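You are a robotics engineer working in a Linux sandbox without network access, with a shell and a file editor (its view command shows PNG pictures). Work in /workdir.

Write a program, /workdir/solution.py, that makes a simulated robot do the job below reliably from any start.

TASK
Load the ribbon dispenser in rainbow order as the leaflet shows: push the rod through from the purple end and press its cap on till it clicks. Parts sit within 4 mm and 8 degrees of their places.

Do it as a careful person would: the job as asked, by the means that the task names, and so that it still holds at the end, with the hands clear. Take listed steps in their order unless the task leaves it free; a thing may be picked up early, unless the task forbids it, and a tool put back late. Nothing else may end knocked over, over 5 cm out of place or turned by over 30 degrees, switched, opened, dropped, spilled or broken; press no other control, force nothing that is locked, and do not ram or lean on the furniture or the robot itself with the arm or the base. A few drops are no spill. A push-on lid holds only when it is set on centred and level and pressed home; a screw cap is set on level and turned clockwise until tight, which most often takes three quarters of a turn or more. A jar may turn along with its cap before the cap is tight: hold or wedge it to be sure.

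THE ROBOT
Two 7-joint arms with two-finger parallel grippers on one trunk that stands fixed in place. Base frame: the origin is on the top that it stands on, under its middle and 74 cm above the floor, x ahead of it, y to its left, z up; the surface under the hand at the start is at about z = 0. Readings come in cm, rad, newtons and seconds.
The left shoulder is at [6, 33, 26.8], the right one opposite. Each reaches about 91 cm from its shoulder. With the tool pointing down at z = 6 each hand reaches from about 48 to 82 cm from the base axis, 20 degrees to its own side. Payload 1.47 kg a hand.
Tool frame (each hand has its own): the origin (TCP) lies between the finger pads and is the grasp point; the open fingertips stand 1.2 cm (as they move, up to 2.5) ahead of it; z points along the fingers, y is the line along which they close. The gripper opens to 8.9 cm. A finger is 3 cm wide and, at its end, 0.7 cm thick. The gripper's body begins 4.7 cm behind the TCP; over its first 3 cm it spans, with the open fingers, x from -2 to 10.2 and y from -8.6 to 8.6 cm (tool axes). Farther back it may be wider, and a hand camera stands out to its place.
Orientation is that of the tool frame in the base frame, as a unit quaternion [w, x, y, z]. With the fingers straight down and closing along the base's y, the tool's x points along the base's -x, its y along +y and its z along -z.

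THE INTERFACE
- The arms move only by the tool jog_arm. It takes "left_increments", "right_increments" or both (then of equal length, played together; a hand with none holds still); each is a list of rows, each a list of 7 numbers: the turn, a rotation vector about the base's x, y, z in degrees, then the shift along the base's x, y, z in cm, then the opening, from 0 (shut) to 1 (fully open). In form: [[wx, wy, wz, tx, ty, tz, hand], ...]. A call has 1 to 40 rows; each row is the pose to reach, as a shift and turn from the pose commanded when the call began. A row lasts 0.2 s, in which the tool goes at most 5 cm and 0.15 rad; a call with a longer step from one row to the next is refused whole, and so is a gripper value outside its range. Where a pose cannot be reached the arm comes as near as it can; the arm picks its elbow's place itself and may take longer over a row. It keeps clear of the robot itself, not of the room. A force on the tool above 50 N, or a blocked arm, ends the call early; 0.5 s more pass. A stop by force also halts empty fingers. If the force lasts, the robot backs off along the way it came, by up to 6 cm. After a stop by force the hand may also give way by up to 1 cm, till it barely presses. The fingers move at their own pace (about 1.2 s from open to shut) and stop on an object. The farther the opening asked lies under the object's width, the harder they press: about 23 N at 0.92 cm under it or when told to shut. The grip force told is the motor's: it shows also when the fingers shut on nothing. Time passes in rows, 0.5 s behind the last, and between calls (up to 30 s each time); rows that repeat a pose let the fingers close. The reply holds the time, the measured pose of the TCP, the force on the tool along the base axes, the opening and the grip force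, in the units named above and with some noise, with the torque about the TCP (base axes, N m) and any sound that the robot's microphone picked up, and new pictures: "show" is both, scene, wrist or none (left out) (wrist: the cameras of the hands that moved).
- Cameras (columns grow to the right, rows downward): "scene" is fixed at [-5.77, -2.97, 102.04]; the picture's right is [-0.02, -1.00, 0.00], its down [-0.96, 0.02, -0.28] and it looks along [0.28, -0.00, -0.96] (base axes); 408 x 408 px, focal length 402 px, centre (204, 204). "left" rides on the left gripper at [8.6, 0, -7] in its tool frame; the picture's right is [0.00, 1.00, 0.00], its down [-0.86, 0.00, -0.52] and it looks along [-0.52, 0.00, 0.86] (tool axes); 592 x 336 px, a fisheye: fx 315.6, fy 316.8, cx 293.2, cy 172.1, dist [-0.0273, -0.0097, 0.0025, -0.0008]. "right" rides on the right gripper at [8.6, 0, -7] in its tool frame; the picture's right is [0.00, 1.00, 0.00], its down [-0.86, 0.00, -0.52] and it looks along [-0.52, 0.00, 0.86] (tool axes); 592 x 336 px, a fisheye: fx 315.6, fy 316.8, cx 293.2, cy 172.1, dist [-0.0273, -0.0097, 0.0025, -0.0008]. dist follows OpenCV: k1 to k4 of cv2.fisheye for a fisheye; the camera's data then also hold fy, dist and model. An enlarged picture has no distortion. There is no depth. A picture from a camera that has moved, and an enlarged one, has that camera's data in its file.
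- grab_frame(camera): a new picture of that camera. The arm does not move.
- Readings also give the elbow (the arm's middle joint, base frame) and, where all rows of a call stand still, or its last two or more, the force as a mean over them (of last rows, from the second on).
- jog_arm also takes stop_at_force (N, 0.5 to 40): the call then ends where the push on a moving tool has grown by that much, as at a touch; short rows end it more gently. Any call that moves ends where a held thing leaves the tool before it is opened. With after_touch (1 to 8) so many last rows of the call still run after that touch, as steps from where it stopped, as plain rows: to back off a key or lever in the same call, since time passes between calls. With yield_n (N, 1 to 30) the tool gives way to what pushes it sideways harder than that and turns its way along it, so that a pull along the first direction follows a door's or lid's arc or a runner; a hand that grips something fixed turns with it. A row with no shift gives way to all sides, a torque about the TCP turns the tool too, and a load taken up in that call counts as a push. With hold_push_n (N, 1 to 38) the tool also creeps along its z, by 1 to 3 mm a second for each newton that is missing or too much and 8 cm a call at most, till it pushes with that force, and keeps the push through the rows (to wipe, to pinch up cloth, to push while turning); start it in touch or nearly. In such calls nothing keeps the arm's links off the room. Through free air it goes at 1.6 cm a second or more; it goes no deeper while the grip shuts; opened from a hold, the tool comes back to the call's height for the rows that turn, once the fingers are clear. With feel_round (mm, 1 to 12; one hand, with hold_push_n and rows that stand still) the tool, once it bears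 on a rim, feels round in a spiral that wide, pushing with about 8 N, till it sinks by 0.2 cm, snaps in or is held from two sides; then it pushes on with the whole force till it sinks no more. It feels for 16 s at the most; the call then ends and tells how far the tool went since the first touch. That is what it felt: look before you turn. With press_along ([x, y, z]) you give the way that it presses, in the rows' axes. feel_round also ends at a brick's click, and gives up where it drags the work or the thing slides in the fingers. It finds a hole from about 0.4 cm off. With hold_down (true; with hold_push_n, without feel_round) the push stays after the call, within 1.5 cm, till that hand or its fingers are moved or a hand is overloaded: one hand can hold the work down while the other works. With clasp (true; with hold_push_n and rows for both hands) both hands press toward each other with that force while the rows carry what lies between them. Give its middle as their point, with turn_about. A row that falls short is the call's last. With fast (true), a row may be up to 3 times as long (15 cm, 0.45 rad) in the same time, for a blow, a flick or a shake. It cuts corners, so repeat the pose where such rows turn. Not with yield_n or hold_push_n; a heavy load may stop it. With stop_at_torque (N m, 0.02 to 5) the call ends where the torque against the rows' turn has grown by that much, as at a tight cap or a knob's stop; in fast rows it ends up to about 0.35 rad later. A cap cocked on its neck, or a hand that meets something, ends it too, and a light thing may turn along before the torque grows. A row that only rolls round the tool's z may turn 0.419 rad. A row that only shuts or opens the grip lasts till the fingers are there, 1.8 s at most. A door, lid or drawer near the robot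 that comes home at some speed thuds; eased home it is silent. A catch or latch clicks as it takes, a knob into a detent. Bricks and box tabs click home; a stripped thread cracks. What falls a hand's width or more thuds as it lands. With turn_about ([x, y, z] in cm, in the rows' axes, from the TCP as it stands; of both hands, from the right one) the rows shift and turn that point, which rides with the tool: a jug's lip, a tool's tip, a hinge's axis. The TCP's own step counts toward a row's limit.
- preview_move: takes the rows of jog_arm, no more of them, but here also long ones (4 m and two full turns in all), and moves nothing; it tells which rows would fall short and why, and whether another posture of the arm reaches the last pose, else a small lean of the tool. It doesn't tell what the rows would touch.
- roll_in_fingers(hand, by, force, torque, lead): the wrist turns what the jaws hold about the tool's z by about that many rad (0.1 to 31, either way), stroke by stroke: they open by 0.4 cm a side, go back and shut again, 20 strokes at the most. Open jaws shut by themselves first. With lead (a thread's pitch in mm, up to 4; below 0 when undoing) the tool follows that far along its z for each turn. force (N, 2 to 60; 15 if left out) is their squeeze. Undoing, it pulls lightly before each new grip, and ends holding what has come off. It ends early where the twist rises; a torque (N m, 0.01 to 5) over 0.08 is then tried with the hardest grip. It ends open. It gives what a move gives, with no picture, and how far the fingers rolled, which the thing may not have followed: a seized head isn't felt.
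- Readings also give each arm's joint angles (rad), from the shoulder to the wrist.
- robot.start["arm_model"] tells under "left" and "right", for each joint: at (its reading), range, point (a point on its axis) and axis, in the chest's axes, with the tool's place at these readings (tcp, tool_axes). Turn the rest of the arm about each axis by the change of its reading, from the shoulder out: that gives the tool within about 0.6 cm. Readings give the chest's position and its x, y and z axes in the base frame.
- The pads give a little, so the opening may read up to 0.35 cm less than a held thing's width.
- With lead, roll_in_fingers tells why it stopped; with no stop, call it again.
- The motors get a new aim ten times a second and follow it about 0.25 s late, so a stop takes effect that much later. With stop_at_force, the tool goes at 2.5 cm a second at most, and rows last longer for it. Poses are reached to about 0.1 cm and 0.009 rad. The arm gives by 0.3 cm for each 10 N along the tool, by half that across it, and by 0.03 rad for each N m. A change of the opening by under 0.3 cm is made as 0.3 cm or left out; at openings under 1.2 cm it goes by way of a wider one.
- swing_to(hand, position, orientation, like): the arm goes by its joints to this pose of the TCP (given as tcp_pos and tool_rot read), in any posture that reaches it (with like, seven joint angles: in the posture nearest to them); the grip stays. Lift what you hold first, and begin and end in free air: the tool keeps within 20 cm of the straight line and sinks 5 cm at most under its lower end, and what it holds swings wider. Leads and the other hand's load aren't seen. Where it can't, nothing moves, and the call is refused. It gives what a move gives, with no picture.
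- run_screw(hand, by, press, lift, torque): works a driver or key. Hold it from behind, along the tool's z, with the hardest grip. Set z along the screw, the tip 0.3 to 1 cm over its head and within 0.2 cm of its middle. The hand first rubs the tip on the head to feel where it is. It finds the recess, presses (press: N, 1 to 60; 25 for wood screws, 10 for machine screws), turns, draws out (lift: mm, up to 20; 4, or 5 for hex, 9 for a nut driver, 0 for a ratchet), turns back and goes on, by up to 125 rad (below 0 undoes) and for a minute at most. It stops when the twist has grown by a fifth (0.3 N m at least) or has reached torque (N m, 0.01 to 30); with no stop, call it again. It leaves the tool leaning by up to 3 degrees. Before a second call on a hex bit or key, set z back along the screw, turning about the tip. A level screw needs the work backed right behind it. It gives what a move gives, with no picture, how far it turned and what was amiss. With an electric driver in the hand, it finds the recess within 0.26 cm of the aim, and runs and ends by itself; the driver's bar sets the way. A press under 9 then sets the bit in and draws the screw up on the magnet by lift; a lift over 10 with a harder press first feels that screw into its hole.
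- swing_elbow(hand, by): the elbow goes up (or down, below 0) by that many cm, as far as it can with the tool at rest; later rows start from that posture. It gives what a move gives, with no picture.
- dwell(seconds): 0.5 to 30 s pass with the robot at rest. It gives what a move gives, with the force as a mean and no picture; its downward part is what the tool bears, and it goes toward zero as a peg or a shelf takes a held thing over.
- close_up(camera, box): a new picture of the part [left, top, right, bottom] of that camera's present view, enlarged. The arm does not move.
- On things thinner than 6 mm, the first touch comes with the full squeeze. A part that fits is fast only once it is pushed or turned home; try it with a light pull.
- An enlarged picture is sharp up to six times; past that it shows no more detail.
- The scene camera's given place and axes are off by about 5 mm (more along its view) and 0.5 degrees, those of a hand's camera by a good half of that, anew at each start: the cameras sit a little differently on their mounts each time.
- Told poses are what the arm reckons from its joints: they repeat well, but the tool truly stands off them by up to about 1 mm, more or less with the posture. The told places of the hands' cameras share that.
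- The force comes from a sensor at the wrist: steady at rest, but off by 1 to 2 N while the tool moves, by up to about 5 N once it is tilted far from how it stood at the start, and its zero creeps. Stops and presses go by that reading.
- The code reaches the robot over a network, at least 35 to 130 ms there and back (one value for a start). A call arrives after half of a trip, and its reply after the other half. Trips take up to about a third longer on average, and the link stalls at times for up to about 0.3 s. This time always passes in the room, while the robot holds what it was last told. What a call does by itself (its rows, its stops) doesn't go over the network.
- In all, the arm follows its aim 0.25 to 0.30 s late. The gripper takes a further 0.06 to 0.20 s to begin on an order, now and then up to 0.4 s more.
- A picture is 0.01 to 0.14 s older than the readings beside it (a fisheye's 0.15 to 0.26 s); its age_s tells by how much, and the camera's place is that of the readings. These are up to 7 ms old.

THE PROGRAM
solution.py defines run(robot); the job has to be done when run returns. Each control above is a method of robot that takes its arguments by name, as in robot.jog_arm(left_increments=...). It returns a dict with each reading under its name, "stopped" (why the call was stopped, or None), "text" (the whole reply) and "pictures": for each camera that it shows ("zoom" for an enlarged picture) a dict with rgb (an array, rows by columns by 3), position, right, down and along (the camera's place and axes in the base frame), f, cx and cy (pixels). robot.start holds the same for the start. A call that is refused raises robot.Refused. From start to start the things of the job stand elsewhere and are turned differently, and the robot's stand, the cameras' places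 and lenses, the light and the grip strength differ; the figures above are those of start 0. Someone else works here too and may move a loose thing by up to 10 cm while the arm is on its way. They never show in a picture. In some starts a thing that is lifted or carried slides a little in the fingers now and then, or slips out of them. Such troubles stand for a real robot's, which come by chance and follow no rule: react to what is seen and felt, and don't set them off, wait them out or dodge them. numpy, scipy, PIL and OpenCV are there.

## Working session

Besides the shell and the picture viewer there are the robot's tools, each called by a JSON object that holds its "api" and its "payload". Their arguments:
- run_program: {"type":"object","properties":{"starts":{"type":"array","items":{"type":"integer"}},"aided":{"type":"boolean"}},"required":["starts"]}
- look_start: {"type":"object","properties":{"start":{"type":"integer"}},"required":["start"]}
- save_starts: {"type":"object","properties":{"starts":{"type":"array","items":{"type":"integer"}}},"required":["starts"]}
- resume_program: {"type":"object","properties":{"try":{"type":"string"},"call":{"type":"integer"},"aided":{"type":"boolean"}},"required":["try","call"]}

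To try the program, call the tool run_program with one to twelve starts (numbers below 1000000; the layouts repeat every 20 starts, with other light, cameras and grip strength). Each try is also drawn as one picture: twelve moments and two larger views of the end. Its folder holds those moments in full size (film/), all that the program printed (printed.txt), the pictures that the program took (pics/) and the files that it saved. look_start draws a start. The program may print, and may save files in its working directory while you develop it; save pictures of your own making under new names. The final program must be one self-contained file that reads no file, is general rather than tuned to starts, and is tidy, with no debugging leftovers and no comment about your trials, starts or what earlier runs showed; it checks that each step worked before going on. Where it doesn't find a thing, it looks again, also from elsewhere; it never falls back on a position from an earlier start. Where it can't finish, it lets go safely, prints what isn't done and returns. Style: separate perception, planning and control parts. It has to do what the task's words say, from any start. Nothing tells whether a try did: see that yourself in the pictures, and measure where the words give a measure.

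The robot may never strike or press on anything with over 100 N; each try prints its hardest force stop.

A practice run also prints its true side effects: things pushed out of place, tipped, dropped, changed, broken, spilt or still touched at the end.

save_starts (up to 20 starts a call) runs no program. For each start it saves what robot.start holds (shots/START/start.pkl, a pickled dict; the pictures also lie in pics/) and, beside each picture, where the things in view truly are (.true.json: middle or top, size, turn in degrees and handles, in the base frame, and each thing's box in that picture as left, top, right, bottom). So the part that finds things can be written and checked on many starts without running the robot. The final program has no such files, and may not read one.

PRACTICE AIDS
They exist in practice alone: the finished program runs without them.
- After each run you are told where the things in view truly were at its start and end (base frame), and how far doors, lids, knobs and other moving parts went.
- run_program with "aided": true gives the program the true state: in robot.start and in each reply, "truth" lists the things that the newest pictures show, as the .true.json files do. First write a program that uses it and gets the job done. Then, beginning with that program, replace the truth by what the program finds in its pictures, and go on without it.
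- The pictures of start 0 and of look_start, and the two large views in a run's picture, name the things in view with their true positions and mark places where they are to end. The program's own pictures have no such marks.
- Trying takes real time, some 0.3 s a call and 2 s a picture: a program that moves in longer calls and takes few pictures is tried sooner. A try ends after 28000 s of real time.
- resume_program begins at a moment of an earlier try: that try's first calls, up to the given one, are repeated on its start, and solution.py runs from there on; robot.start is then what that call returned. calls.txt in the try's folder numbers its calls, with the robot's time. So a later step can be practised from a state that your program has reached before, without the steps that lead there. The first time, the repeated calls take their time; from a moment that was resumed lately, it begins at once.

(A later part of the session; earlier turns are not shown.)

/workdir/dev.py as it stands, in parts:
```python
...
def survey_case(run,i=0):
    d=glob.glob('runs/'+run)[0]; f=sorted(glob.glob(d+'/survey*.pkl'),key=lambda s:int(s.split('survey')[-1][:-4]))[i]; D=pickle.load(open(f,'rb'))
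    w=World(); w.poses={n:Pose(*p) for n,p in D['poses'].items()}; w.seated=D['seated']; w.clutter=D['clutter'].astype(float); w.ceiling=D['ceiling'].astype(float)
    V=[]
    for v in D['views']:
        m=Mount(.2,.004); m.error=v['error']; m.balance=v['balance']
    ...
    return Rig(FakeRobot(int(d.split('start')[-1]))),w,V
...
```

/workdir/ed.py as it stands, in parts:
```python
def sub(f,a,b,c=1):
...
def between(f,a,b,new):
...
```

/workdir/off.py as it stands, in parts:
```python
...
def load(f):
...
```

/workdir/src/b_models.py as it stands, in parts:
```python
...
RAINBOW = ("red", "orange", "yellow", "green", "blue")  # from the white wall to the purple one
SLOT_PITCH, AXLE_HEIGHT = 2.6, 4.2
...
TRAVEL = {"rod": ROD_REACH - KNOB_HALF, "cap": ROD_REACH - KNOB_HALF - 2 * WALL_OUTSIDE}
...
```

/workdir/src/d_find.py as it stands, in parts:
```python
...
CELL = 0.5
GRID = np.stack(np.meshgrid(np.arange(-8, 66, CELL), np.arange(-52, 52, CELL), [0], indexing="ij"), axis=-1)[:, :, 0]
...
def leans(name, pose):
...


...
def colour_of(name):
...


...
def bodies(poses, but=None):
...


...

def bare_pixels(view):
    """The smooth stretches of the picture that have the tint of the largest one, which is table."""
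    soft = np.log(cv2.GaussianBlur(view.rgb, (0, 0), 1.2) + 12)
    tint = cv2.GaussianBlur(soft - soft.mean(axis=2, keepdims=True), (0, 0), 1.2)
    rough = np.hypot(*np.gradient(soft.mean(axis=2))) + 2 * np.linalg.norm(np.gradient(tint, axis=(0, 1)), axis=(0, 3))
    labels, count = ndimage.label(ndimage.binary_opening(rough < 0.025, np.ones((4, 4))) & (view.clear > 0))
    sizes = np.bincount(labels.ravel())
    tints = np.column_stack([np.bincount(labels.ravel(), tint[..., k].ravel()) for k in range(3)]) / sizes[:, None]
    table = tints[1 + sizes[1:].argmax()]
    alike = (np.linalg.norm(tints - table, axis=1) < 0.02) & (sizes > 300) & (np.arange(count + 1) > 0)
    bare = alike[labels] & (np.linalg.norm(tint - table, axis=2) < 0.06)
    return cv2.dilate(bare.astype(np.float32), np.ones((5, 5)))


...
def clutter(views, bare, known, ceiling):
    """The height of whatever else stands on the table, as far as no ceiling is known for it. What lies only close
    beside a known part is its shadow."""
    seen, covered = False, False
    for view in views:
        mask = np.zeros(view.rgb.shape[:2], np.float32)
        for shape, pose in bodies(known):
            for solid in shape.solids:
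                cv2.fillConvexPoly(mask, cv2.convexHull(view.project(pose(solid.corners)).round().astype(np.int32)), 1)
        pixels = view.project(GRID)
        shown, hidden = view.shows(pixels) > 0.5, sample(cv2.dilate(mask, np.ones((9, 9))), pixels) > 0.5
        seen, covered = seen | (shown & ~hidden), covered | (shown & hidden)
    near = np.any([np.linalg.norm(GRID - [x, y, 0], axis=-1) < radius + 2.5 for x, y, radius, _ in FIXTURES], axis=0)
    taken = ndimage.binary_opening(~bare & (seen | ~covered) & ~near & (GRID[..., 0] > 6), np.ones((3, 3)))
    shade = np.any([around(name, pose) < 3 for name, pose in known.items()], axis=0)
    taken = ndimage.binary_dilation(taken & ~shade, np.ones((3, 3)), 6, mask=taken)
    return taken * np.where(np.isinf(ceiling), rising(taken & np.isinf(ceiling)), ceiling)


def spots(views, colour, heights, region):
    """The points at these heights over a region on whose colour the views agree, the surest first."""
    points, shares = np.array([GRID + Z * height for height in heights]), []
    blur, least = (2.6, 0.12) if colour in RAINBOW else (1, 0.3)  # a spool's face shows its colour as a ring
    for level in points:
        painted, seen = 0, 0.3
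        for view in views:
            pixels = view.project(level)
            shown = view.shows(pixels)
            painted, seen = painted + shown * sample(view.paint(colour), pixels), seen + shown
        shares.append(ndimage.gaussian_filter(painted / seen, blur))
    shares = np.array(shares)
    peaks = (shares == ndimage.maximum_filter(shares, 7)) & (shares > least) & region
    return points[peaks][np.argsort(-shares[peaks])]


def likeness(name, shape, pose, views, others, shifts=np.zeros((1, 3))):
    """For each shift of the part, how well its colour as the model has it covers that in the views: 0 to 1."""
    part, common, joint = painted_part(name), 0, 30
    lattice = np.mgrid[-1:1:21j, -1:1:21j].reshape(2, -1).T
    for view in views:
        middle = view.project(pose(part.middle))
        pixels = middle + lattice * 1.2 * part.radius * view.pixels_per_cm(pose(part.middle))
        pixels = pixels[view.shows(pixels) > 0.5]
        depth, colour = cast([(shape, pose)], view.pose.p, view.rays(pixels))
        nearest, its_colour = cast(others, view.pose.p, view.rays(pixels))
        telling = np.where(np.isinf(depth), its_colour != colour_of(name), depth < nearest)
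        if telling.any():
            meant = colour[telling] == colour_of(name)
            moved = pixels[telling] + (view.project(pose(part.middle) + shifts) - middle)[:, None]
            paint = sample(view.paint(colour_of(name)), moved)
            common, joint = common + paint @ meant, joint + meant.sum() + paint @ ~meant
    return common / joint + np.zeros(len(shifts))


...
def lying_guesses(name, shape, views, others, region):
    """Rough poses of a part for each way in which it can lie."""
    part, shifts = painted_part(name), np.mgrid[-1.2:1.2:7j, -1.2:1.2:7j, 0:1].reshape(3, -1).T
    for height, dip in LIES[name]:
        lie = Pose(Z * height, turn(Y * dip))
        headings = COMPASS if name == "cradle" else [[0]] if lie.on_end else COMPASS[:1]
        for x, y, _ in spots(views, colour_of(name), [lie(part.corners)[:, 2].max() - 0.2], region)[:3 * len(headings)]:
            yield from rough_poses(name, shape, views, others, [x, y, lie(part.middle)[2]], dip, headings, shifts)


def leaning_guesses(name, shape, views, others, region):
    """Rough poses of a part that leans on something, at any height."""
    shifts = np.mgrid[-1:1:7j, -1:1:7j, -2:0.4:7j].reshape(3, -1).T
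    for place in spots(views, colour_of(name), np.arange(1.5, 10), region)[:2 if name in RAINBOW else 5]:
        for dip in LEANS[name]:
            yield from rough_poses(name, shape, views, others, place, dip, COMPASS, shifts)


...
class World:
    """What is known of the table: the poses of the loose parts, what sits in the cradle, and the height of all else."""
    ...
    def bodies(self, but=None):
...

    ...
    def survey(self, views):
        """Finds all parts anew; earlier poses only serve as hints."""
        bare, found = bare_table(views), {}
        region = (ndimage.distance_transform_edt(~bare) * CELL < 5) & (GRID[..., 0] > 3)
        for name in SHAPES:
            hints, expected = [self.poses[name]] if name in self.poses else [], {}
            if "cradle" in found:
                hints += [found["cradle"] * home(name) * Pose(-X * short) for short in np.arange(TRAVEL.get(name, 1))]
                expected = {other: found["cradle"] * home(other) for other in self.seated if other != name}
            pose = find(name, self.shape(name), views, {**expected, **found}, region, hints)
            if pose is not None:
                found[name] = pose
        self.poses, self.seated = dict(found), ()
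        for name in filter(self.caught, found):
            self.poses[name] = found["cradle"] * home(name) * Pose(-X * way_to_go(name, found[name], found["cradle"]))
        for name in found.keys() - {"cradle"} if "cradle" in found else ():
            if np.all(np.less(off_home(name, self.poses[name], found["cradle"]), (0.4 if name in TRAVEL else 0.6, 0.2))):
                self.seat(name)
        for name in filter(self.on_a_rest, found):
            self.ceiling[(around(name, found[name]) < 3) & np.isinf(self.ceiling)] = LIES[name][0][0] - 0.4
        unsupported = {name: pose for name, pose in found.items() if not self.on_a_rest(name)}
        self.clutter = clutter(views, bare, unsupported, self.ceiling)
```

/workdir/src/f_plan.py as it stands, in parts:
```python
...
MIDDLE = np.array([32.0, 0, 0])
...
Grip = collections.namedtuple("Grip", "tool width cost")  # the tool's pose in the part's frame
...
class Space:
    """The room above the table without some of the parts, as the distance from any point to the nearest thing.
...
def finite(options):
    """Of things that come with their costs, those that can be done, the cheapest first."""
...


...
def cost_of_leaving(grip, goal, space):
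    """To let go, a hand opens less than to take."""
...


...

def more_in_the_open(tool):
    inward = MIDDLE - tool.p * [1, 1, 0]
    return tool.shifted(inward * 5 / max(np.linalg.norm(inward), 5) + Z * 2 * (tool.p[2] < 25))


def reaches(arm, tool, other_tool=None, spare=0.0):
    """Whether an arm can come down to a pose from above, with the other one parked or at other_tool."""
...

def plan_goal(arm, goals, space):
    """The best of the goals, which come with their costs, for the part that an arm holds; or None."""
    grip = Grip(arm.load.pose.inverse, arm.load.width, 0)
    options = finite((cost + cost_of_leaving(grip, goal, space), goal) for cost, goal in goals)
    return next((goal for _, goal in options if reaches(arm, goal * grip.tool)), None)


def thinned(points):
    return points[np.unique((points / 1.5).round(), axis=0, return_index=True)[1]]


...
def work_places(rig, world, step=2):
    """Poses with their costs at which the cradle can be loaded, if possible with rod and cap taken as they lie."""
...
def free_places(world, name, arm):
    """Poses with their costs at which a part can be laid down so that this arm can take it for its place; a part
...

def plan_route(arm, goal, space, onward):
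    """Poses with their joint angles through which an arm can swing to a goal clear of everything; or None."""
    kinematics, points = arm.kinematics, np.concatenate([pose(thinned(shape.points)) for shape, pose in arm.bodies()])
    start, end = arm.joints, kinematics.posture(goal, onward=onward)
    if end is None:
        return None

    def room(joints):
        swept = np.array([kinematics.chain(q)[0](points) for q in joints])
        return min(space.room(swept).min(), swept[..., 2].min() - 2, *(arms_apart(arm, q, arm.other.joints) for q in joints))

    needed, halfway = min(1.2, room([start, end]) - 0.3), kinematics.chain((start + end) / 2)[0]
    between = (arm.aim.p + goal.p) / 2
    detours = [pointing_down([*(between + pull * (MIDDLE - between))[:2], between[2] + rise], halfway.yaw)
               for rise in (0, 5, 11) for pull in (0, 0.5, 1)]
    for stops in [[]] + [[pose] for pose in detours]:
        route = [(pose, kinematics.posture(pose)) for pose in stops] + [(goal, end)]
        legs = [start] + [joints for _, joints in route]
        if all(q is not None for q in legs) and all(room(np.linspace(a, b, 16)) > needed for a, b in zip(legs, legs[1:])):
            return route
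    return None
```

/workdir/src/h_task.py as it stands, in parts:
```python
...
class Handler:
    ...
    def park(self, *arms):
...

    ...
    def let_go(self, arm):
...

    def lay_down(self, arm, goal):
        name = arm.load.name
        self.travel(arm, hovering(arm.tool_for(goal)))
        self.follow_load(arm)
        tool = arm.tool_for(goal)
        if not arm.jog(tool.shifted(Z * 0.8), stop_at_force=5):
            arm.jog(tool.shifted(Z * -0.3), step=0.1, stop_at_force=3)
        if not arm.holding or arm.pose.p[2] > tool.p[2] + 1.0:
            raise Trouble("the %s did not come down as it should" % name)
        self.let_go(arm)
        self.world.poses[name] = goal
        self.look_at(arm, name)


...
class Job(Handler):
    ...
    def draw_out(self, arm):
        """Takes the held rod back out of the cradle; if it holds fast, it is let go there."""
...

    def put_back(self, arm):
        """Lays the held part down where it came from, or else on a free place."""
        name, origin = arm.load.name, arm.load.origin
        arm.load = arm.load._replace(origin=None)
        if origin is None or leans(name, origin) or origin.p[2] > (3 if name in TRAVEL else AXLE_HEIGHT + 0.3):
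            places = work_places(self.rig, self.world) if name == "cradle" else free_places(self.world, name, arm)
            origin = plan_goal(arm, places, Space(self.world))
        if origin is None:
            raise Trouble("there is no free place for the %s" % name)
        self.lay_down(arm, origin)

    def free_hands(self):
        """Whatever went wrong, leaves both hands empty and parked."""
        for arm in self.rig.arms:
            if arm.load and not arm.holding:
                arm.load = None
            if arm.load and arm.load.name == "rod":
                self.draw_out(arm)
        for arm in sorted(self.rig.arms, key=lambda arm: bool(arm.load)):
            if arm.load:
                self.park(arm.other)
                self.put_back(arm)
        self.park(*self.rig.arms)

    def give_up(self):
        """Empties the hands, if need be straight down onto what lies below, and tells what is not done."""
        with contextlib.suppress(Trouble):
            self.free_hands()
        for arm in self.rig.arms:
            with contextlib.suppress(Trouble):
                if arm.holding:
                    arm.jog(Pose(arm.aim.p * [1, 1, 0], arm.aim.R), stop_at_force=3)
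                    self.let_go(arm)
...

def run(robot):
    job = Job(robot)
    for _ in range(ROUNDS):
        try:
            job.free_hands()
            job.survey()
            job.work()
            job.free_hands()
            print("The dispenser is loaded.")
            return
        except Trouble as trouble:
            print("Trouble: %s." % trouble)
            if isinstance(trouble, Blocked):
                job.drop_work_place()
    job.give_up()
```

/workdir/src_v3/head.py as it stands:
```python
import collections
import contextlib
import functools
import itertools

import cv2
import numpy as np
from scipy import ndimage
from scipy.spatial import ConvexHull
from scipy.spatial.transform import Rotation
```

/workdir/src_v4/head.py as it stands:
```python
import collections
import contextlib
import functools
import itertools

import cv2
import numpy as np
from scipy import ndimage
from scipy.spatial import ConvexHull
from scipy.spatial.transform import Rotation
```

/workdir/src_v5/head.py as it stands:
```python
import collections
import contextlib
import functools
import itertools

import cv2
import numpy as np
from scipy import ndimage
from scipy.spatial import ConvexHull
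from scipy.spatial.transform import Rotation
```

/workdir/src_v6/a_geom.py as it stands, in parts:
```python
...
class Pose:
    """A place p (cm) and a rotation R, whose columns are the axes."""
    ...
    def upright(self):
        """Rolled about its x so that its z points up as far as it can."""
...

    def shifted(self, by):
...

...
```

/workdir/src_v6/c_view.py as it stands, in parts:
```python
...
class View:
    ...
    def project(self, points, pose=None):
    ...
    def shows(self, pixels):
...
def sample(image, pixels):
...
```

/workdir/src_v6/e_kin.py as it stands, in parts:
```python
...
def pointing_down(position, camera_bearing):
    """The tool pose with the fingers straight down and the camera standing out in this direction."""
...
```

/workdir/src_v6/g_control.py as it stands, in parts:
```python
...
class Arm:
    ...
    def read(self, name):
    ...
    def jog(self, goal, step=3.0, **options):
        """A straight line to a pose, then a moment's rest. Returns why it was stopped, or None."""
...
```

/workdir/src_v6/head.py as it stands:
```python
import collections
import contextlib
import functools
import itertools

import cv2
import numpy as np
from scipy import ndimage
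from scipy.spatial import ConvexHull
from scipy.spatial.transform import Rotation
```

```bash
cd /workdir; cp -r src src_v7; python3 - <<'E'
from ed import *
f='src/d_find.py'
sub(f,'''def bare_pixels(view):''','''def silhouette(view, bodies, colour=None):
    """1 on and close around the pixels that these bodies cover, or their solids of one colour; else 0."""
    mask = np.zeros(view.rgb.shape[:2], np.float32)
    for shape, pose in bodies:
        for solid in (solid for solid in shape.solids if colour in (None, solid.colour)):
            cv2.fillConvexPoly(mask, cv2.convexHull(view.project(pose(solid.corners)).round().astype(np.int32)), 1)
    return cv2.dilate(mask, np.ones((9, 9)))


def bare_pixels(view):''')
between(f,'''        mask = np.zeros(view.rgb.shape[:2], np.float32)
        for shape, pose in bodies(known)''','''        seen, covered = seen |''','''        pixels = view.project(GRID)
        shown, hidden = view.shows(pixels) > 0.5, sample(silhouette(view, bodies(known)), pixels) > 0.5
''')
between(f,'def spots(','def likeness','''def spots(views, colour, heights, region, others):
    """The points at these heights over a region on whose colour the views agree, the surest first. The other parts
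    may hide such a point, and their own colour does not count."""
    points = np.array([GRID + Z * height for height in heights])
    painted, seen = 0, 0.3
    for view in views:
        paint, pixels = view.paint(colour) * (1 - silhouette(view, others, colour)), view.project(points)
        painted = painted + view.shows(pixels) * sample(paint, pixels)
        seen = seen + view.shows(pixels) * sample(np.maximum(paint, 1 - silhouette(view, others)), pixels)
    blur, least = (2.6, 0.12) if colour in RAINBOW else (1, 0.3)  # a spool's face shows its colour as a ring
    shares = ndimage.gaussian_filter(painted / seen, (0, blur, blur))
    peaks = (shares == ndimage.maximum_filter(shares, 7)) & (shares > least) & region
    return points[peaks][np.argsort(-shares[peaks])]


''')
sub(f,'''        for x, y, _ in spots(views, colour_of(name), [lie(part.corners)[:, 2].max() - 0.2], region)[:3 * len(headings)]:''','''        top = lie(part.corners)[:, 2].max() - 0.2
        for x, y, _ in spots(views, colour_of(name), [top], region, others)[:3 * len(headings)]:''')
sub(f,'np.arange(1.5, 10), region)[','np.arange(1.5, 10), region, others)[')
sub(f,'''        region = (ndimage.distance_transform_edt(~bare) * CELL < 5) & (GRID[..., 0] > 3)
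''','''        tall = ndimage.binary_dilation(self.clutter > 8, iterations=6)  # the leaflet has pictures of the parts
        region = (ndimage.distance_transform_edt(~bare) * CELL < 5) & (GRID[..., 0] > 3) & ~tall
''')
f='src/f_plan.py'
sub(f,'''def more_in_the_open(tool):
    inward = MIDDLE - tool.p * [1, 1, 0]
    return tool.shifted(inward * 5 / max(np.linalg.norm(inward), 5) + Z * 2 * (tool.p[2] < 25))
''','''def more_in_the_open(tool):
    """A little higher and nearer to the middle; a hand that lies far over is set upright."""
    inward = MIDDLE - tool.p * [1, 1, 0]
    tool = pointing_down(tool.p, tool.yaw) if tool.R[2, 2] > -0.85 else tool
    return tool.shifted(inward * 5 / max(np.linalg.norm(inward), 5) + Z * 2 * (tool.p[2] < 25))
''')
between(f,'def plan_goal(','def thinned','')
sub(f,'def plan_route(','''def place_for_load(arm, world):
    """The best free place for the part that an arm holds, or None."""
    name, grip, space = arm.load.name, Grip(arm.load.pose.inverse, arm.load.width, 0), Space(world)
    goals = work_places(arm.rig, world) if name == "cradle" else free_places(world, name, arm)
    options = finite((cost + cost_of_leaving(grip, goal, space), goal) for cost, goal in goals)
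    return next((goal for _, goal in options if reaches(arm, goal * grip.tool)), None)


def plan_route(''')
f='src/h_task.py'
sub(f,'''        if not arm.holding or arm.pose.p[2] > tool.p[2] + 1.0:
''','''        if not arm.holding or arm.pose.p[2] > tool.p[2] + 1.0:
            arm.setbacks += [tool] * 2
''')
between(f,'    def put_back(','def run(','''    def put_back(self, arm):
        """Lays the held part down where it came from, or else on a free place, or else on whatever lies below."""
        name, origin = arm.load.name, arm.load.origin
        lay_well = not leans(name, origin) and origin.p[2] < (3 if name in TRAVEL else AXLE_HEIGHT + 0.3)
        for goal in [origin] * bool(lay_well) + [None] * 3:
            with contextlib.suppress(Trouble):
                self.park(arm.other)
                goal = arm.holding and (goal or place_for_load(arm, self.world))
                if goal:
                    self.lay_down(arm, goal)
        if arm.holding:
            arm.jog(Pose(arm.aim.p * [1, 1, 0], arm.aim.R), stop_at_force=3)
            self.let_go(arm)
        arm.load = None

    def free_hands(self):
        """Whatever went wrong, leaves both hands empty and parked."""
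        for arm in self.rig.arms:
            if arm.holding and arm.load.name == "rod":
                self.draw_out(arm)
            if arm.load:
                self.put_back(arm)
        self.park(*self.rig.arms)

    def give_up(self):
        with contextlib.suppress(Trouble):
            self.free_hands()
        undone = [name for name in (*RAINBOW, "rod", "cap") if name not in self.world.seated]
        print("Not done: putting in", ", ".join(undone or ["(all is in, but the hands may not be clear)"]))


''')
E
sed -n '/def put_back/,/def give_up/p' src/h_task.py
export OMP_NUM_THREADS=1; cat > q10.py <<'E'
exec(open('dev.py').read())
_b=best_fit
def best_fit(name,*a):
    t=time.time(); r=_b(name,*a); LOG.append('%s%s %.2f'%(name[:3],'*' if a[5]==8 else '',r[0])+(' (%s %.0fs)'%(r[1],time.time()-t) if a[5]==8 else '')); return r
for a in sys.argv[1:]:
    run,i=a.split(':'); rig,w0,V=survey_case(run,int(i)); LOG=[]; w=World(); w.seated=w0.seated; w.clutter=w0.clutter*(int(i)>0); t=time.time(); w.survey(V)
    print(a,'%.0fs'%(time.time()-t),' '.join(LOG),w.missing,[n for n in w.poses if leans(n,w.poses[n])],w.seated==w0.seated,['%s %.1f'%(n,np.linalg.norm(w.poses[n].p-p.p)) for n,p in w0.poses.items() if n in w.poses and np.linalg.norm(w.poses[n].p-p.p)>0.4],flush=True)
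E
(python3 q10.py 036_start62:6 036_start62:7 036_start62:1 036_start62:4 036_start62:5 036_start68:2 031_start47:1 > v/a.txt 2>&1 & python3 q10.py 028_start35:1 036_start60:{0,1,3,4,5,6,7} 036_start71:{1,2} > v/b.txt 2>&1; wait); cat v/a.txt v/b.txt
```

```text
    def put_back(self, arm):
        """Lays the held part down where it came from, or else on a free place, or else on whatever lies below."""
        name, origin = arm.load.name, arm.load.origin
        lay_well = not leans(name, origin) and origin.p[2] < (3 if name in TRAVEL else AXLE_HEIGHT + 0.3)
        for goal in [origin] * bool(lay_well) + [None] * 3:
            with contextlib.suppress(Trouble):
                self.park(arm.other)
                goal = arm.holding and (goal or place_for_load(arm, self.world))
                if goal:
                    self.lay_down(arm, goal)
        if arm.holding:
            arm.jog(Pose(arm.aim.p * [1, 1, 0], arm.aim.R), stop_at_force=3)
            self.let_go(arm)
        arm.load = None

    def free_hands(self):
        """Whatever went wrong, leaves both hands empty and parked."""
        for arm in self.rig.arms:
            if arm.holding and arm.load.name == "rod":
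                self.draw_out(arm)
            if arm.load:
                self.put_back(arm)
        self.park(*self.rig.arms)

    def give_up(self):
036_start62:6 29s cra 0.69 red 0.61 ora 0.55 yel 0.62 gre 0.59 blu 0.61 rod 0.78 cap 0.46 [] [] True ['cap 30.4']
036_start62:7 31s cra 0.68 red 0.60 ora 0.56 yel 0.60 gre 0.60 blu 0.60 rod 0.78 cap 0.45 [] [] True ['cap 30.5']
036_start62:1 46s cra 0.75 red 0.28 red* 0.65 ([39.20 15.76 2.20] heading -4.1 slope 53.5 16s) ora 0.37 ora* 0.32 ([46.09 25.62 4.27] heading 77.1 slope -2.4 9s) yel 0.58 gre 0.53 blu 0.55 rod 0.64 cap 0.64 [] ['red'] True []
036_start62:4 39s cra 0.65 red 0.61 ora 0.54 yel 0.60 gre 0.61 blu 0.60 rod 0.46 cap 0.71 [] [] True []
036_start62:5 32s cra 0.69 red 0.61 ora 0.54 yel 0.60 gre 0.59 blu 0.59 rod 0.77 cap 0.63 [] [] True []
036_start68:2 35s cra 0.74 red 0.67 ora 0.50 yel 0.57 gre 0.58 blu 0.27 blu* 0.62 ([38.17 -1.82 2.68] heading -60.7 slope 36.9 15s) rod 0.57 cap 0.67 [] ['blue'] True []
031_start47:1 25s cra 0.77 red 0.20 red* 0.53 ([39.56 7.79 4.65] heading 142.8 slope 89.7 8s) ora 0.43 yel 0.56 gre 0.51 blu 0.55 rod 0.64 cap 0.76 [] [] True []
028_start35:1 40s cra 0.69 red 0.60 ora 0.51 yel 0.55 gre 0.54 blu 0.25 blu* 0.62 ([32.66 0.65 2.37] heading -174.1 slope 56.4 21s) rod 0.63 cap 0.71 [] ['blue'] True []
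036_start60:0 24s cra 0.76 red 0.58 ora 0.59 yel 0.51 gre 0.61 blu 0.64 rod 0.49 cap 0.81 [] [] True []
036_start60:1 20s cra 0.69 red 0.57 ora 0.59 yel 0.51 gre 0.59 blu 0.64 rod 0.49 cap 0.80 [] [] True []
036_start60:3 18s cra 0.75 red 0.59 ora 0.60 yel 0.53 gre 0.60 blu 0.64 rod 0.49 cap 0.80 [] [] True []
036_start60:4 22s cra 0.66 red 0.69 ora 0.58 yel 0.52 gre 0.61 blu 0.65 rod 0.49 cap 0.82 [] [] True []
036_start60:5 62s cra 0.64 red 0.65 ora 0.59 yel 0.63 gre 0.67 blu 0.61 rod 0.38 rod* 0.36 ([47.92 31.11 1.12] heading -73.2 slope -5.6 23s) cap 0.80 [] [] True []
036_start60:6 34s cra 0.66 red 0.65 ora 0.59 yel 0.63 gre 0.67 blu 0.63 rod 0.77 cap 0.79 [] [] True []
036_start60:7 30s cra 0.67 red 0.65 ora 0.59 yel 0.63 gre 0.68 blu 0.61 rod 0.78 cap 0.76 [] [] True []
036_start71:1 13s cra 0.74 red 0.66 ora 0.47 yel 0.61 gre 0.60 blu 0.64 rod 0.54 cap 0.77 [] [] True []
036_start71:2 18s cra 0.71 red 0.52 ora 0.64 yel 0.61 gre 0.48 blu 0.66 rod 0.54 cap 0.78 [] [] True []
```

```bash
cd /workdir; ls; wc -l src/*.py; cat mk.sh
```

```text
build.sh
c1.py
cal1.pkl
cal1.py
cal2.py
cal3.pkl
cal3.py
cal4.py
cal5.pkl
cal5.py
colstat.py
d1.py
d2.py
d3.py
dev.py
dimfit.py
ed.py
f1.py
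f2.py
fits.py
k1.py
k2.py
lib0.py
m1.py
m2.py
m3.py
m4.py
mk.sh
mont.py
off.py
p1.py
p2.py
p3.py
p4.py
pall.sh
pics
pr.sh
q1.py
q10.py
q11.py
q12.py
q13.py
q14.py
q2.py
q3.py
q4.py
q5.py
q6.py
q7.py
q8.py
q9.py
runs
shots
solution.py
src
src_v1
src_v2
src_v3
src_v4
src_v5
src_v6
src_v7
start0
t_debug.py
t_drop.py
t_one.py
t_probe.py
t_survey.py
v
  136 src/a_geom.py
  106 src/b_models.py
  208 src/c_view.py
  315 src/d_find.py
   84 src/e_kin.py
  309 src/f_plan.py
  140 src/g_control.py
  480 src/h_task.py
   10 src/head.py
 1788 total
#!/bin/bash
cd /workdir && ./build.sh solution.py src/head.py src/?_*.py "$@" && python3 -m pyflakes solution.py 2>/dev/null; python3 -c "import ast;ast.parse(open('/workdir/solution.py').read())"
```

```bash
cd /workdir; cat src/head.py src/h_task.py
```

```text
import collections
import contextlib
import functools
import itertools

import cv2
import numpy as np
from scipy import ndimage
from scipy.spatial import ConvexHull
from scipy.spatial.transform import Rotation
# ---------------------------------------------------------------- control: looking and handling

# Where a hand takes pictures, as x, y to its own side, and whether its camera looks inward (1) or outward (-1).
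SURVEY_PLACES = ((33, 29, 1), (30, 14, 1), (33, 0, 1))
SEARCH_PLACES = ((48, 18, 1), (46, 22, -1), (30, 18, -1), (20, 6, 1))


class Handler:
    """Looks at the parts, takes them and lays them down."""

    def __init__(self, robot):
        self.rig, self.world = Rig(robot), World()

    def check_stop(self, arm, goal, stopped):
        """A move may only be stopped by a touch just before its goal. A goal is barred after a hard stop or after
        two touches."""
        touched = "as was asked" in (stopped or "")
        if stopped and not (touched and arm.pose.apart(goal)[0] < 0.25):
            arm.setbacks += [goal] * (1 if touched else 0 if "left the tool" in stopped else 2)
            raise (Blocked if arm.barred_from(goal) else Trouble)("the %s hand was %s" % (arm.hand, stopped))

    def move(self, arm, goal, **options):
        """A straight move that has to get to its goal."""
        self.check_stop(arm, goal, arm.jog(goal, **options))
        if arm.pose.apart(goal)[0] > 0.6:
            arm.aim = arm.pose
            arm.setbacks += [goal] * 2
            raise NoWay("the %s hand falls short of its goal" % arm.hand)

    def swing(self, arm, goal, onward):
        route = plan_route(arm, goal, Space(self.world), onward)
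        if route is None:
            raise NoWay("the %s hand has no free way" % arm.hand)
        for pose, joints in route:
            self.check_stop(arm, goal, arm.swing(pose, joints))

    def travel(self, arm, goal, onward=None):
        """Up from between the parts, and over them to a pose, from where it may go straight onward; tight places are
        left and entered in a straight line."""
        if arm.aim.p[2] < HOVER - 0.5:
            self.move(arm, hovering(arm.aim))
        try:
            self.swing(arm, goal, onward)
        except NoWay:
            arm.setbacks += [goal] * 2
            self.move(arm, more_in_the_open(arm.aim))
            self.swing(arm, more_in_the_open(goal), onward or goal)
            del arm.setbacks[-2:]
        self.move(arm, goal)

    def park(self, *arms):
        for arm in sorted(arms, key=lambda arm: arm.side * arm.aim.p[1]):
            if arm.aim.apart(arm.kinematics.parked)[0] > 1:
                self.travel(arm, arm.kinematics.parked)

    def pictures(self, places):
        """Each hand in turn passes over its half of the table and takes pictures."""
        self.park(*self.rig.arms)
        views = []
        for arm in self.rig.arms:
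            arm.fingers(FULL_GAP)
            for x, y, inward in places:
                with contextlib.suppress(NoWay):
                    self.travel(arm, pointing_down([x, arm.side * y, 25], inward * arm.side * np.pi / 2))
                if not arm.camera.calibrated:
                    arm.camera.calibrate()
                views.append(arm.camera.picture())
            self.park(arm)
        return views

    def survey(self):
        views = self.pictures(SURVEY_PLACES)
        self.world.survey(views)
        if self.world.missing:
            self.world.survey(views + self.pictures(SEARCH_PLACES))
        if self.world.missing:
            raise Trouble("not found: " + ", ".join(self.world.missing))

    def loads(self, but=None):
        return [(arm.load.shape, arm.pose * arm.load.pose) for arm in self.rig.arms if arm.load and arm is not but]

    def snap(self, arm, shape, pose):
        return arm.camera.close_up(pose(shape.middle + (shape.corners - shape.middle) * (1 + 1.2 / shape.radius)))

    def measure(self, name, shape, guesses, views, freedom, slack, others):
        """Fits a part to close views, from each guess in turn till one is borne out well. Returns the pose and how
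        well the worst view bears it out."""
        def starts():
            yield guesses[0], slack
            yield vote(shape, guesses[0], views, freedom, 0.8, others), 0.25
            yield from ((guess, slack) for guess in guesses[1:])

        best, pose = 0.38, None
        for guess, its_slack in starts():
            fitted, support = fit(shape, guess, views, freedom, its_slack, others)
            if np.nan_to_num(support).min() > best:
                best, pose = np.nan_to_num(support).min(), fitted
            if best > 0.7:
                break
        if pose is None:
            raise Trouble("the %s is not as expected" % name)
        return pose, best

    def look_at(self, arm, name, slack=0.7, views=None):
        """Measures a loose part anew from close by."""
        shape, pose = self.world.shape(name), self.world.poses[name]
        if name == "cradle" and not leans(name, pose):
            pose = Pose.level(pose.p * [1, 1, 0], pose.yaw)
        views, others = views or [self.snap(arm, shape, pose)], self.world.bodies(name) + self.loads()
        guesses = [pose * Pose(shift) for shift in (0 * X, 0.5 * X, -0.5 * X, 0.6 * Y, -0.6 * Y)] + tilted(name, pose)
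        freedom = usual_freedom(name, pose)
        pose, _ = self.measure(name, shape, guesses, views, freedom, slack, others)
        if name == "cap" and cap_is_backwards(views, pose):
            pose, _ = self.measure(name, shape, [pose * END_FOR_END], views, freedom, 0.3, others)
        self.world.poses[name] = pose
        return pose

    def look_at_load(self, arm, views=None):
        """Measures how the part now sits in the fingers. Returns how sure that is."""
        name, shape, pose, _, _ = arm.load
        if not arm.holding:
            raise Trouble("the %s has slipped out" % name)
        views, others = views or [self.snap(arm, shape, arm.pose * pose)], self.world.bodies() + self.loads(arm)
        guesses = [arm.pose * pose.shifted(slide) for slide in (0, 0.6 * Z, -0.6 * Z, 0.6 * X, -0.6 * X)]
        guesses += tilted(name, arm.pose * pose)
        pose, support = self.measure(name, shape, guesses, views, freedom_of(IN_HAND, pose), 0.7, others)
        arm.load = arm.load._replace(pose=arm.pose.inverse * pose)
        return support

    def follow_load(self, arm):
        """The same where the last measurement will do if the picture tells too little."""
        try:
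            self.look_at_load(arm)
        except Trouble:
            if not arm.holding:
                raise

    def approach(self, name, transfer):
        """Brings the open hand over a part. Returns whether the part lies as was planned for."""
        arm, self.world.poses[name], grip, _ = transfer
        self.park(arm.other)
        self.travel(arm, hovering(transfer.pose * grip.tool))
        arm.fingers(opening_for(grip.width))
        return self.look_at(arm, name).axis @ transfer.pose.axis > 0.99

    def grasp(self, name, arm, grip):
        planned = self.world.poses[name] * grip.tool
        top = self.world.poses[name](self.world.shape(name).corners)[:, 2].max()
        up = Z - planned.R[2, 1] * planned.R[:, 1]  # as steeply as the fingers can pass the part's sides
        above = up / up[2] * (top + 1.5 - planned(hand_shape(grip.width).corners)[:, 2].min())
        self.move(arm, planned.shifted(above))
        tool = self.look_at(arm, name, 0.4) * grip.tool
        if tool.apart(planned)[1] > 0.3:
            raise Trouble("the %s lies otherwise than it seemed" % name)
        self.move(arm, tool.shifted(above))
        self.move(arm, tool, stop_at_force=5)
        arm.fingers(grip.width - 1.2)
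        if not -0.5 < arm.gap - grip.width < 0.3:
            arm.fingers(opening_for(grip.width))
            raise Trouble("the fingers did not close on the %s" % name)
        origin = self.world.poses.pop(name)
        in_hand = Pose(arm.pose.inverse(origin.p) * [1, 0, 1], grip.tool.R.T)
        arm.load = Load(name, self.world.shape(name), in_hand, grip.width, origin)

    def lift(self, arm):
        self.move(arm, arm.aim.shifted(Z * 2), step=0.7)
        self.move(arm, hovering(arm.aim), step=1.5)
        self.follow_load(arm)

    def take(self, name, transfer):
        """Picks a part up if it lies as was planned for, and returns whether it does. A grip that fails is a setback."""
        try:
            if self.approach(name, transfer):
                self.grasp(name, transfer.arm, transfer.grip)
                self.lift(transfer.arm)
        except Trouble:
            transfer.arm.setbacks.append(transfer.pose * transfer.grip.tool)
            raise
        return transfer.arm.load is not None

    def let_go(self, arm):
        name, _, pose, width, _ = arm.load
        self.world.poses[name], arm.load = arm.pose * pose, None
        arm.fingers(width + 1.1)
        self.move(arm, hovering(arm.aim), step=1.5)

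    def lay_down(self, arm, goal):
        name = arm.load.name
        self.travel(arm, hovering(arm.tool_for(goal)))
        self.follow_load(arm)
        tool = arm.tool_for(goal)
        if not arm.jog(tool.shifted(Z * 0.8), stop_at_force=5):
            arm.jog(tool.shifted(Z * -0.3), step=0.1, stop_at_force=3)
        if not arm.holding or arm.pose.p[2] > tool.p[2] + 1.0:
            arm.setbacks += [tool] * 2
            raise Trouble("the %s did not come down as it should" % name)
        self.let_go(arm)
        self.world.poses[name] = goal
        self.look_at(arm, name)


# ---------------------------------------------------------------- the job

LOADING_ORDER = ("red", "blue", "orange", "green", "yellow")  # the ends first, while the fingers have room
ROUNDS = 12  # after a trouble, the table is surveyed anew and the job taken up where it stands
HELD_PRESS, FIRM_PRESS = 23.0, 36.0  # N on the cap: through the grip, and through the shut fingers


class Job(Handler):
    """The steps of the leaflet."""

    def __init__(self, robot):
        super().__init__(robot)
        self.work_place, self.bad_places = None, []

    @property
    def clicked(self):
        return "snap" in self.rig.sounds or "click" in self.rig.sounds

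    @property
    def cradle(self):
        return self.world.poses["cradle"]

    def carry_cradle(self):
        """Brings the cradle to the best place for the work. Returns whether there is one."""
        goals = [(cost + 3 * sum(same_place(goal, bad) for bad in self.bad_places), goal)
                 for cost, goal in work_places(self.rig, self.world)]
        transfer = plan_removal(self.rig, self.world, "cradle", working_grips("cradle"), goals)
        if transfer:
            if not self.take("cradle", transfer):
                raise Trouble("the cradle lies otherwise than it seemed")
            self.lay_down(transfer.arm, transfer.goal)
        return bool(transfer)

    def place_cradle(self):
        """Sees to it that the cradle stands where both hands can work at its ends."""
        if self.world.caught("rod") or self.work_place and same_place(self.work_place, self.cradle):
            return
        will_do = workable(self.rig, self.world)
        if not will_do or any(same_place(self.cradle, bad) for bad in self.bad_places):
            if not self.carry_cradle() and not will_do:
                raise Trouble("the cradle cannot be brought to a place with room around it")
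        self.work_place = self.cradle

    def drop_work_place(self):
        if self.work_place:
            self.bad_places.append(self.work_place)
        self.work_place = None

    def fetch(self, name, arms, goal):
        """Gets a part into one of these hands, held so that it can go to the goal; if need be, it is first moved."""
        grips = working_grips(name, self.world.seated)
        goal_space = Space(self.world, ["cradle"] if name in RAINBOW else [], name)
        arms = [arm for arm in arms if can_put(arm, grips, goal, goal_space)]
        if not arms:
            raise NoWay("no hand can bring the %s to its place" % name)
        for _ in range(6):
            poses = alike_poses(name, self.world.poses[name])
            direct = plan_transfer(arms, poses, grips, [(0, goal)], Space(self.world, taking=name), goal_space)
            transfer = direct or plan_removal(self.rig, self.world, name, any_grips(name), free_places(self.world, name, arms[0]))
            if transfer is None:
                break
            if self.take(name, transfer):
                if direct:
                    return transfer.arm
                self.lay_down(transfer.arm, transfer.goal)
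        raise Trouble("no hand can take the %s" % name)

    def check_grip(self, arm):
        self.look_at_load(arm)
        if not still_fit(arm.load, self.world.seated):
            raise Trouble("the %s has slid in the fingers" % arm.load.name)

    def check_seated(self, arm, name):
        self.look_at(arm, "cradle", 0.4)
        self.world.poses[name] = self.cradle * home(name)
        if np.any(np.greater(off_home(name, self.look_at(arm, name, 0.4), self.cradle), (0.3, 0.1))):
            raise Trouble("the %s is not in its place" % name)
        self.world.seat(name)

    def lower_spool(self, arm, name, miss):
        """Takes aim anew and lowers a spool, by miss off its slot's middle. Returns whether it went in."""
        inward = -X * np.sign(home(name).p[0]) * (name in RAINBOW[::4])

        def tool_at(offset):
            return arm.tool_for(self.cradle * home(name).shifted(offset))

        self.move(arm, tool_at(0.4 * inward + Z * 6.2))
        self.check_grip(arm)
        self.look_at(arm, "cradle", 0.3)
        lowest = max(-0.1, lowest_fingertips(name, self.world.seated) - tool_at(0)(Z * fingertip(arm.load.width))[2])
        aim = 0.06 * inward + X * miss
        self.move(arm, tool_at(0.4 * inward + Z * 6.2))
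        if not arm.jog(tool_at(0.4 * inward + Z * 2.8), stop_at_force=5):
            self.move(arm, tool_at(aim + Z * 2.8), step=0.15)
            arm.jog(tool_at(aim + Z * lowest), step=0.2, stop_at_force=6)
        went_in = arm.pose.p[2] < tool_at(Z * (lowest + 0.45)).p[2]
        if not went_in:
            self.move(arm, arm.aim.shifted(Z * 2.5), step=1.0)
        return went_in

    def load_spool(self, name):
        arm = self.fetch(name, self.rig.arms, self.cradle * home(name))
        tool = arm.tool_for(self.cradle * home(name))
        self.travel(arm, Pose([*self.cradle.p[:2], HOVER + 0.5], tool.R), tool)
        self.look_at(arm, "cradle")
        if not any(self.lower_spool(arm, name, miss) for miss in (0, 0, 0.12, -0.12)):
            raise Trouble("the %s spool does not go into its slot" % name)
        self.let_go(arm)
        self.check_seated(arm, name)

    def back(self, arm, grip, standoff):
        """Sets the fingers down behind an end of the cradle."""
        self.travel(arm, hovering(self.cradle * grip.tool.shifted(X * standoff)))
        arm.fingers(FULL_GAP)
        self.look_at(arm, "cradle")
        arm.fingers(grip.width)
        self.move(arm, self.cradle * grip.tool.shifted(X * standoff + Z * 4))
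        self.move(arm, self.cradle * grip.tool.shifted(X * standoff), stop_at_force=5)
        arm.jog(self.cradle * grip.tool, step=0.2, stop_at_force=3)

    def line_up_rod(self, arm, helper):
        """Brings the rod's tip before its hole, as the other hand's camera sees the two from both sides."""
        self.fetch("rod", [arm], self.cradle * STARTS["rod"])
        self.travel(arm, hovering(arm.tool_for(self.cradle * STARTS["rod"])), arm.tool_for(self.cradle * home("rod")))
        self.check_grip(arm)
        self.travel(helper, self.cradle * LOOKOUTS[0])
        self.look_at(helper, "cradle")
        self.move(arm, hovering(arm.tool_for(self.cradle * STARTS["rod"])))
        self.move(arm, arm.tool_for(self.cradle * STARTS["rod"]), stop_at_force=5)
        for lookouts in (LOOKOUTS, LOOKOUTS[::-1], LOOKOUTS):
            cradle_views, rod_views = [], []
            for lookout in lookouts:
                self.travel(helper, self.cradle * lookout)
                cradle_views.append(self.snap(helper, self.world.shape("cradle"), self.cradle))
                rod_views.append(self.snap(helper, arm.load.shape, arm.pose * arm.load.pose))
            if not in_rainbow_order(cradle_views, self.look_at(helper, "cradle", 0.4, cradle_views)):
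                raise Trouble("the spools are not in their order")
            support = self.look_at_load(arm, rod_views)
            self.move(arm, arm.tool_for(self.cradle * STARTS["rod"]))
            if support > 0.6:
                break

    def insert_rod(self):
        arm, helper = crew(self.rig, self.cradle).values()
        if self.world.caught("rod"):
            self.approach("rod", Transfer(arm, self.world.poses["rod"], working_grips("rod")[0], None))
            self.grasp("rod", arm, working_grips("rod")[0])
        else:
            self.line_up_rod(arm, helper)
        goal = arm.tool_for(self.cradle * home("rod"))
        self.back(helper, BEHIND_WALL, -0.6)
        arm.jog(goal.shifted(-self.cradle.axis * 0.6), step=0.6, stop_at_force=10)
        if not arm.holding or arm.pose.apart(goal)[0] > 0.7:
            raise Trouble("the rod does not go through")
        self.move(helper, helper.aim.shifted(-self.cradle.axis * 1.5))
        self.let_go(arm)
        self.move(helper, hovering(helper.aim))
        self.check_seated(arm, "rod")

    def squeeze(self, arm, helper, most):
        """The hands close in on cap and knob step by step till the cap clicks or the force is reached; then they
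        ease off, and the one behind the knob stands clear."""
        axis, unloaded = self.cradle.axis, arm.force
        for _ in range(20):
            if (self.clicked or (unloaded - arm.force) @ axis > most
                    or self.rig.shift_both({arm: 0.15 * axis, helper: -0.15 * axis})):
                break
        self.rig.shift_both({hand: hand.pose.p - hand.aim.p for hand in self.rig.arms})
        self.move(helper, helper.aim.shifted(axis))

    def put_cap_on(self, arm, helper):
        self.fetch("cap", [arm], self.cradle * STARTS["cap"])
        self.travel(arm, hovering(arm.tool_for(self.cradle * home("cap"))), arm.tool_for(self.cradle * STARTS["cap"]))
        self.back(helper, BEHIND_KNOB, 1.0)
        self.look_at(arm, "cradle")
        self.move(arm, hovering(arm.tool_for(self.cradle * STARTS["cap"])))
        self.move(arm, arm.tool_for(self.cradle * STARTS["cap"]), stop_at_force=5)
        self.check_grip(arm)
        self.move(arm, arm.tool_for(self.cradle * STARTS["cap"]))
        goal, self.rig.sounds = arm.tool_for(self.cradle * home("cap")), ""
        arm.jog(goal, step=0.15, stop_at_force=5)
        if not arm.holding or arm.pose.apart(goal)[0] > 0.8:
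            self.move(arm, arm.tool_for(self.cradle * STARTS["cap"]))
            raise Trouble("the cap does not go onto the rod")
        try:
            self.squeeze(arm, helper, HELD_PRESS)
        finally:
            self.let_go(arm)

    def push_cap_home(self, arm, helper):
        """Presses with the shut fingers behind the cap, which bears more than a grip does."""
        self.back(helper, BEHIND_KNOB, 1.0)
        self.back(arm, BEHIND_CAP, -2.0)
        self.squeeze(arm, helper, FIRM_PRESS)
        self.move(arm, arm.aim.shifted(-self.cradle.axis))
        self.move(arm, hovering(arm.aim))
        arm.fingers(FULL_GAP)

    def press_cap(self):
        helper, arm = crew(self.rig, self.cradle).values()
        if not self.world.caught("cap"):
            self.put_cap_on(arm, helper)
        if not self.clicked:
            self.push_cap_home(arm, helper)
        self.move(helper, hovering(helper.aim))
        helper.fingers(FULL_GAP)
        if not self.clicked:
            raise Trouble("the cap does not click")
        self.check_seated(arm, "cap")
        self.world.unseat("rod")
        self.check_seated(helper, "rod")

    def work(self):
        if "cap" in self.world.seated and not self.clicked:
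            self.world.unseat("cap")
        if "cap" not in self.world.seated:
            self.place_cradle()
        for name in LOADING_ORDER:
            if name not in self.world.seated:
                self.load_spool(name)
        if "rod" not in self.world.seated:
            self.insert_rod()
        if "cap" not in self.world.seated:
            self.press_cap()

    def draw_out(self, arm):
        """Takes the held rod back out of the cradle; if it holds fast, it is let go there."""
        short = way_to_go("rod", arm.pose * arm.load.pose, self.cradle)
        if short is not None:
            goal = arm.aim.shifted(self.cradle.axis * (TRAVEL["rod"] - short + 1.5))
            if short < 8 or arm.jog(goal, step=0.6, stop_at_force=10):
                self.let_go(arm)

    def put_back(self, arm):
        """Lays the held part down where it came from, or else on a free place, or else on whatever lies below."""
        name, origin = arm.load.name, arm.load.origin
        lay_well = not leans(name, origin) and origin.p[2] < (3 if name in TRAVEL else AXLE_HEIGHT + 0.3)
        for goal in [origin] * bool(lay_well) + [None] * 3:
            with contextlib.suppress(Trouble):
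                self.park(arm.other)
                goal = arm.holding and (goal or place_for_load(arm, self.world))
                if goal:
                    self.lay_down(arm, goal)
        if arm.holding:
            arm.jog(Pose(arm.aim.p * [1, 1, 0], arm.aim.R), stop_at_force=3)
            self.let_go(arm)
        arm.load = None

    def free_hands(self):
        """Whatever went wrong, leaves both hands empty and parked."""
        for arm in self.rig.arms:
            if arm.holding and arm.load.name == "rod":
                self.draw_out(arm)
            if arm.load:
                self.put_back(arm)
        self.park(*self.rig.arms)

    def give_up(self):
        with contextlib.suppress(Trouble):
            self.free_hands()
        undone = [name for name in (*RAINBOW, "rod", "cap") if name not in self.world.seated]
        print("Not done: putting in", ", ".join(undone or ["(all is in, but the hands may not be clear)"]))


def run(robot):
    job = Job(robot)
    for _ in range(ROUNDS):
        try:
            job.free_hands()
            job.survey()
            job.work()
            job.free_hands()
            print("The dispenser is loaded.")
            return
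        except Trouble as trouble:
            print("Trouble: %s." % trouble)
            if isinstance(trouble, Blocked):
                job.drop_work_place()
    job.give_up()
```

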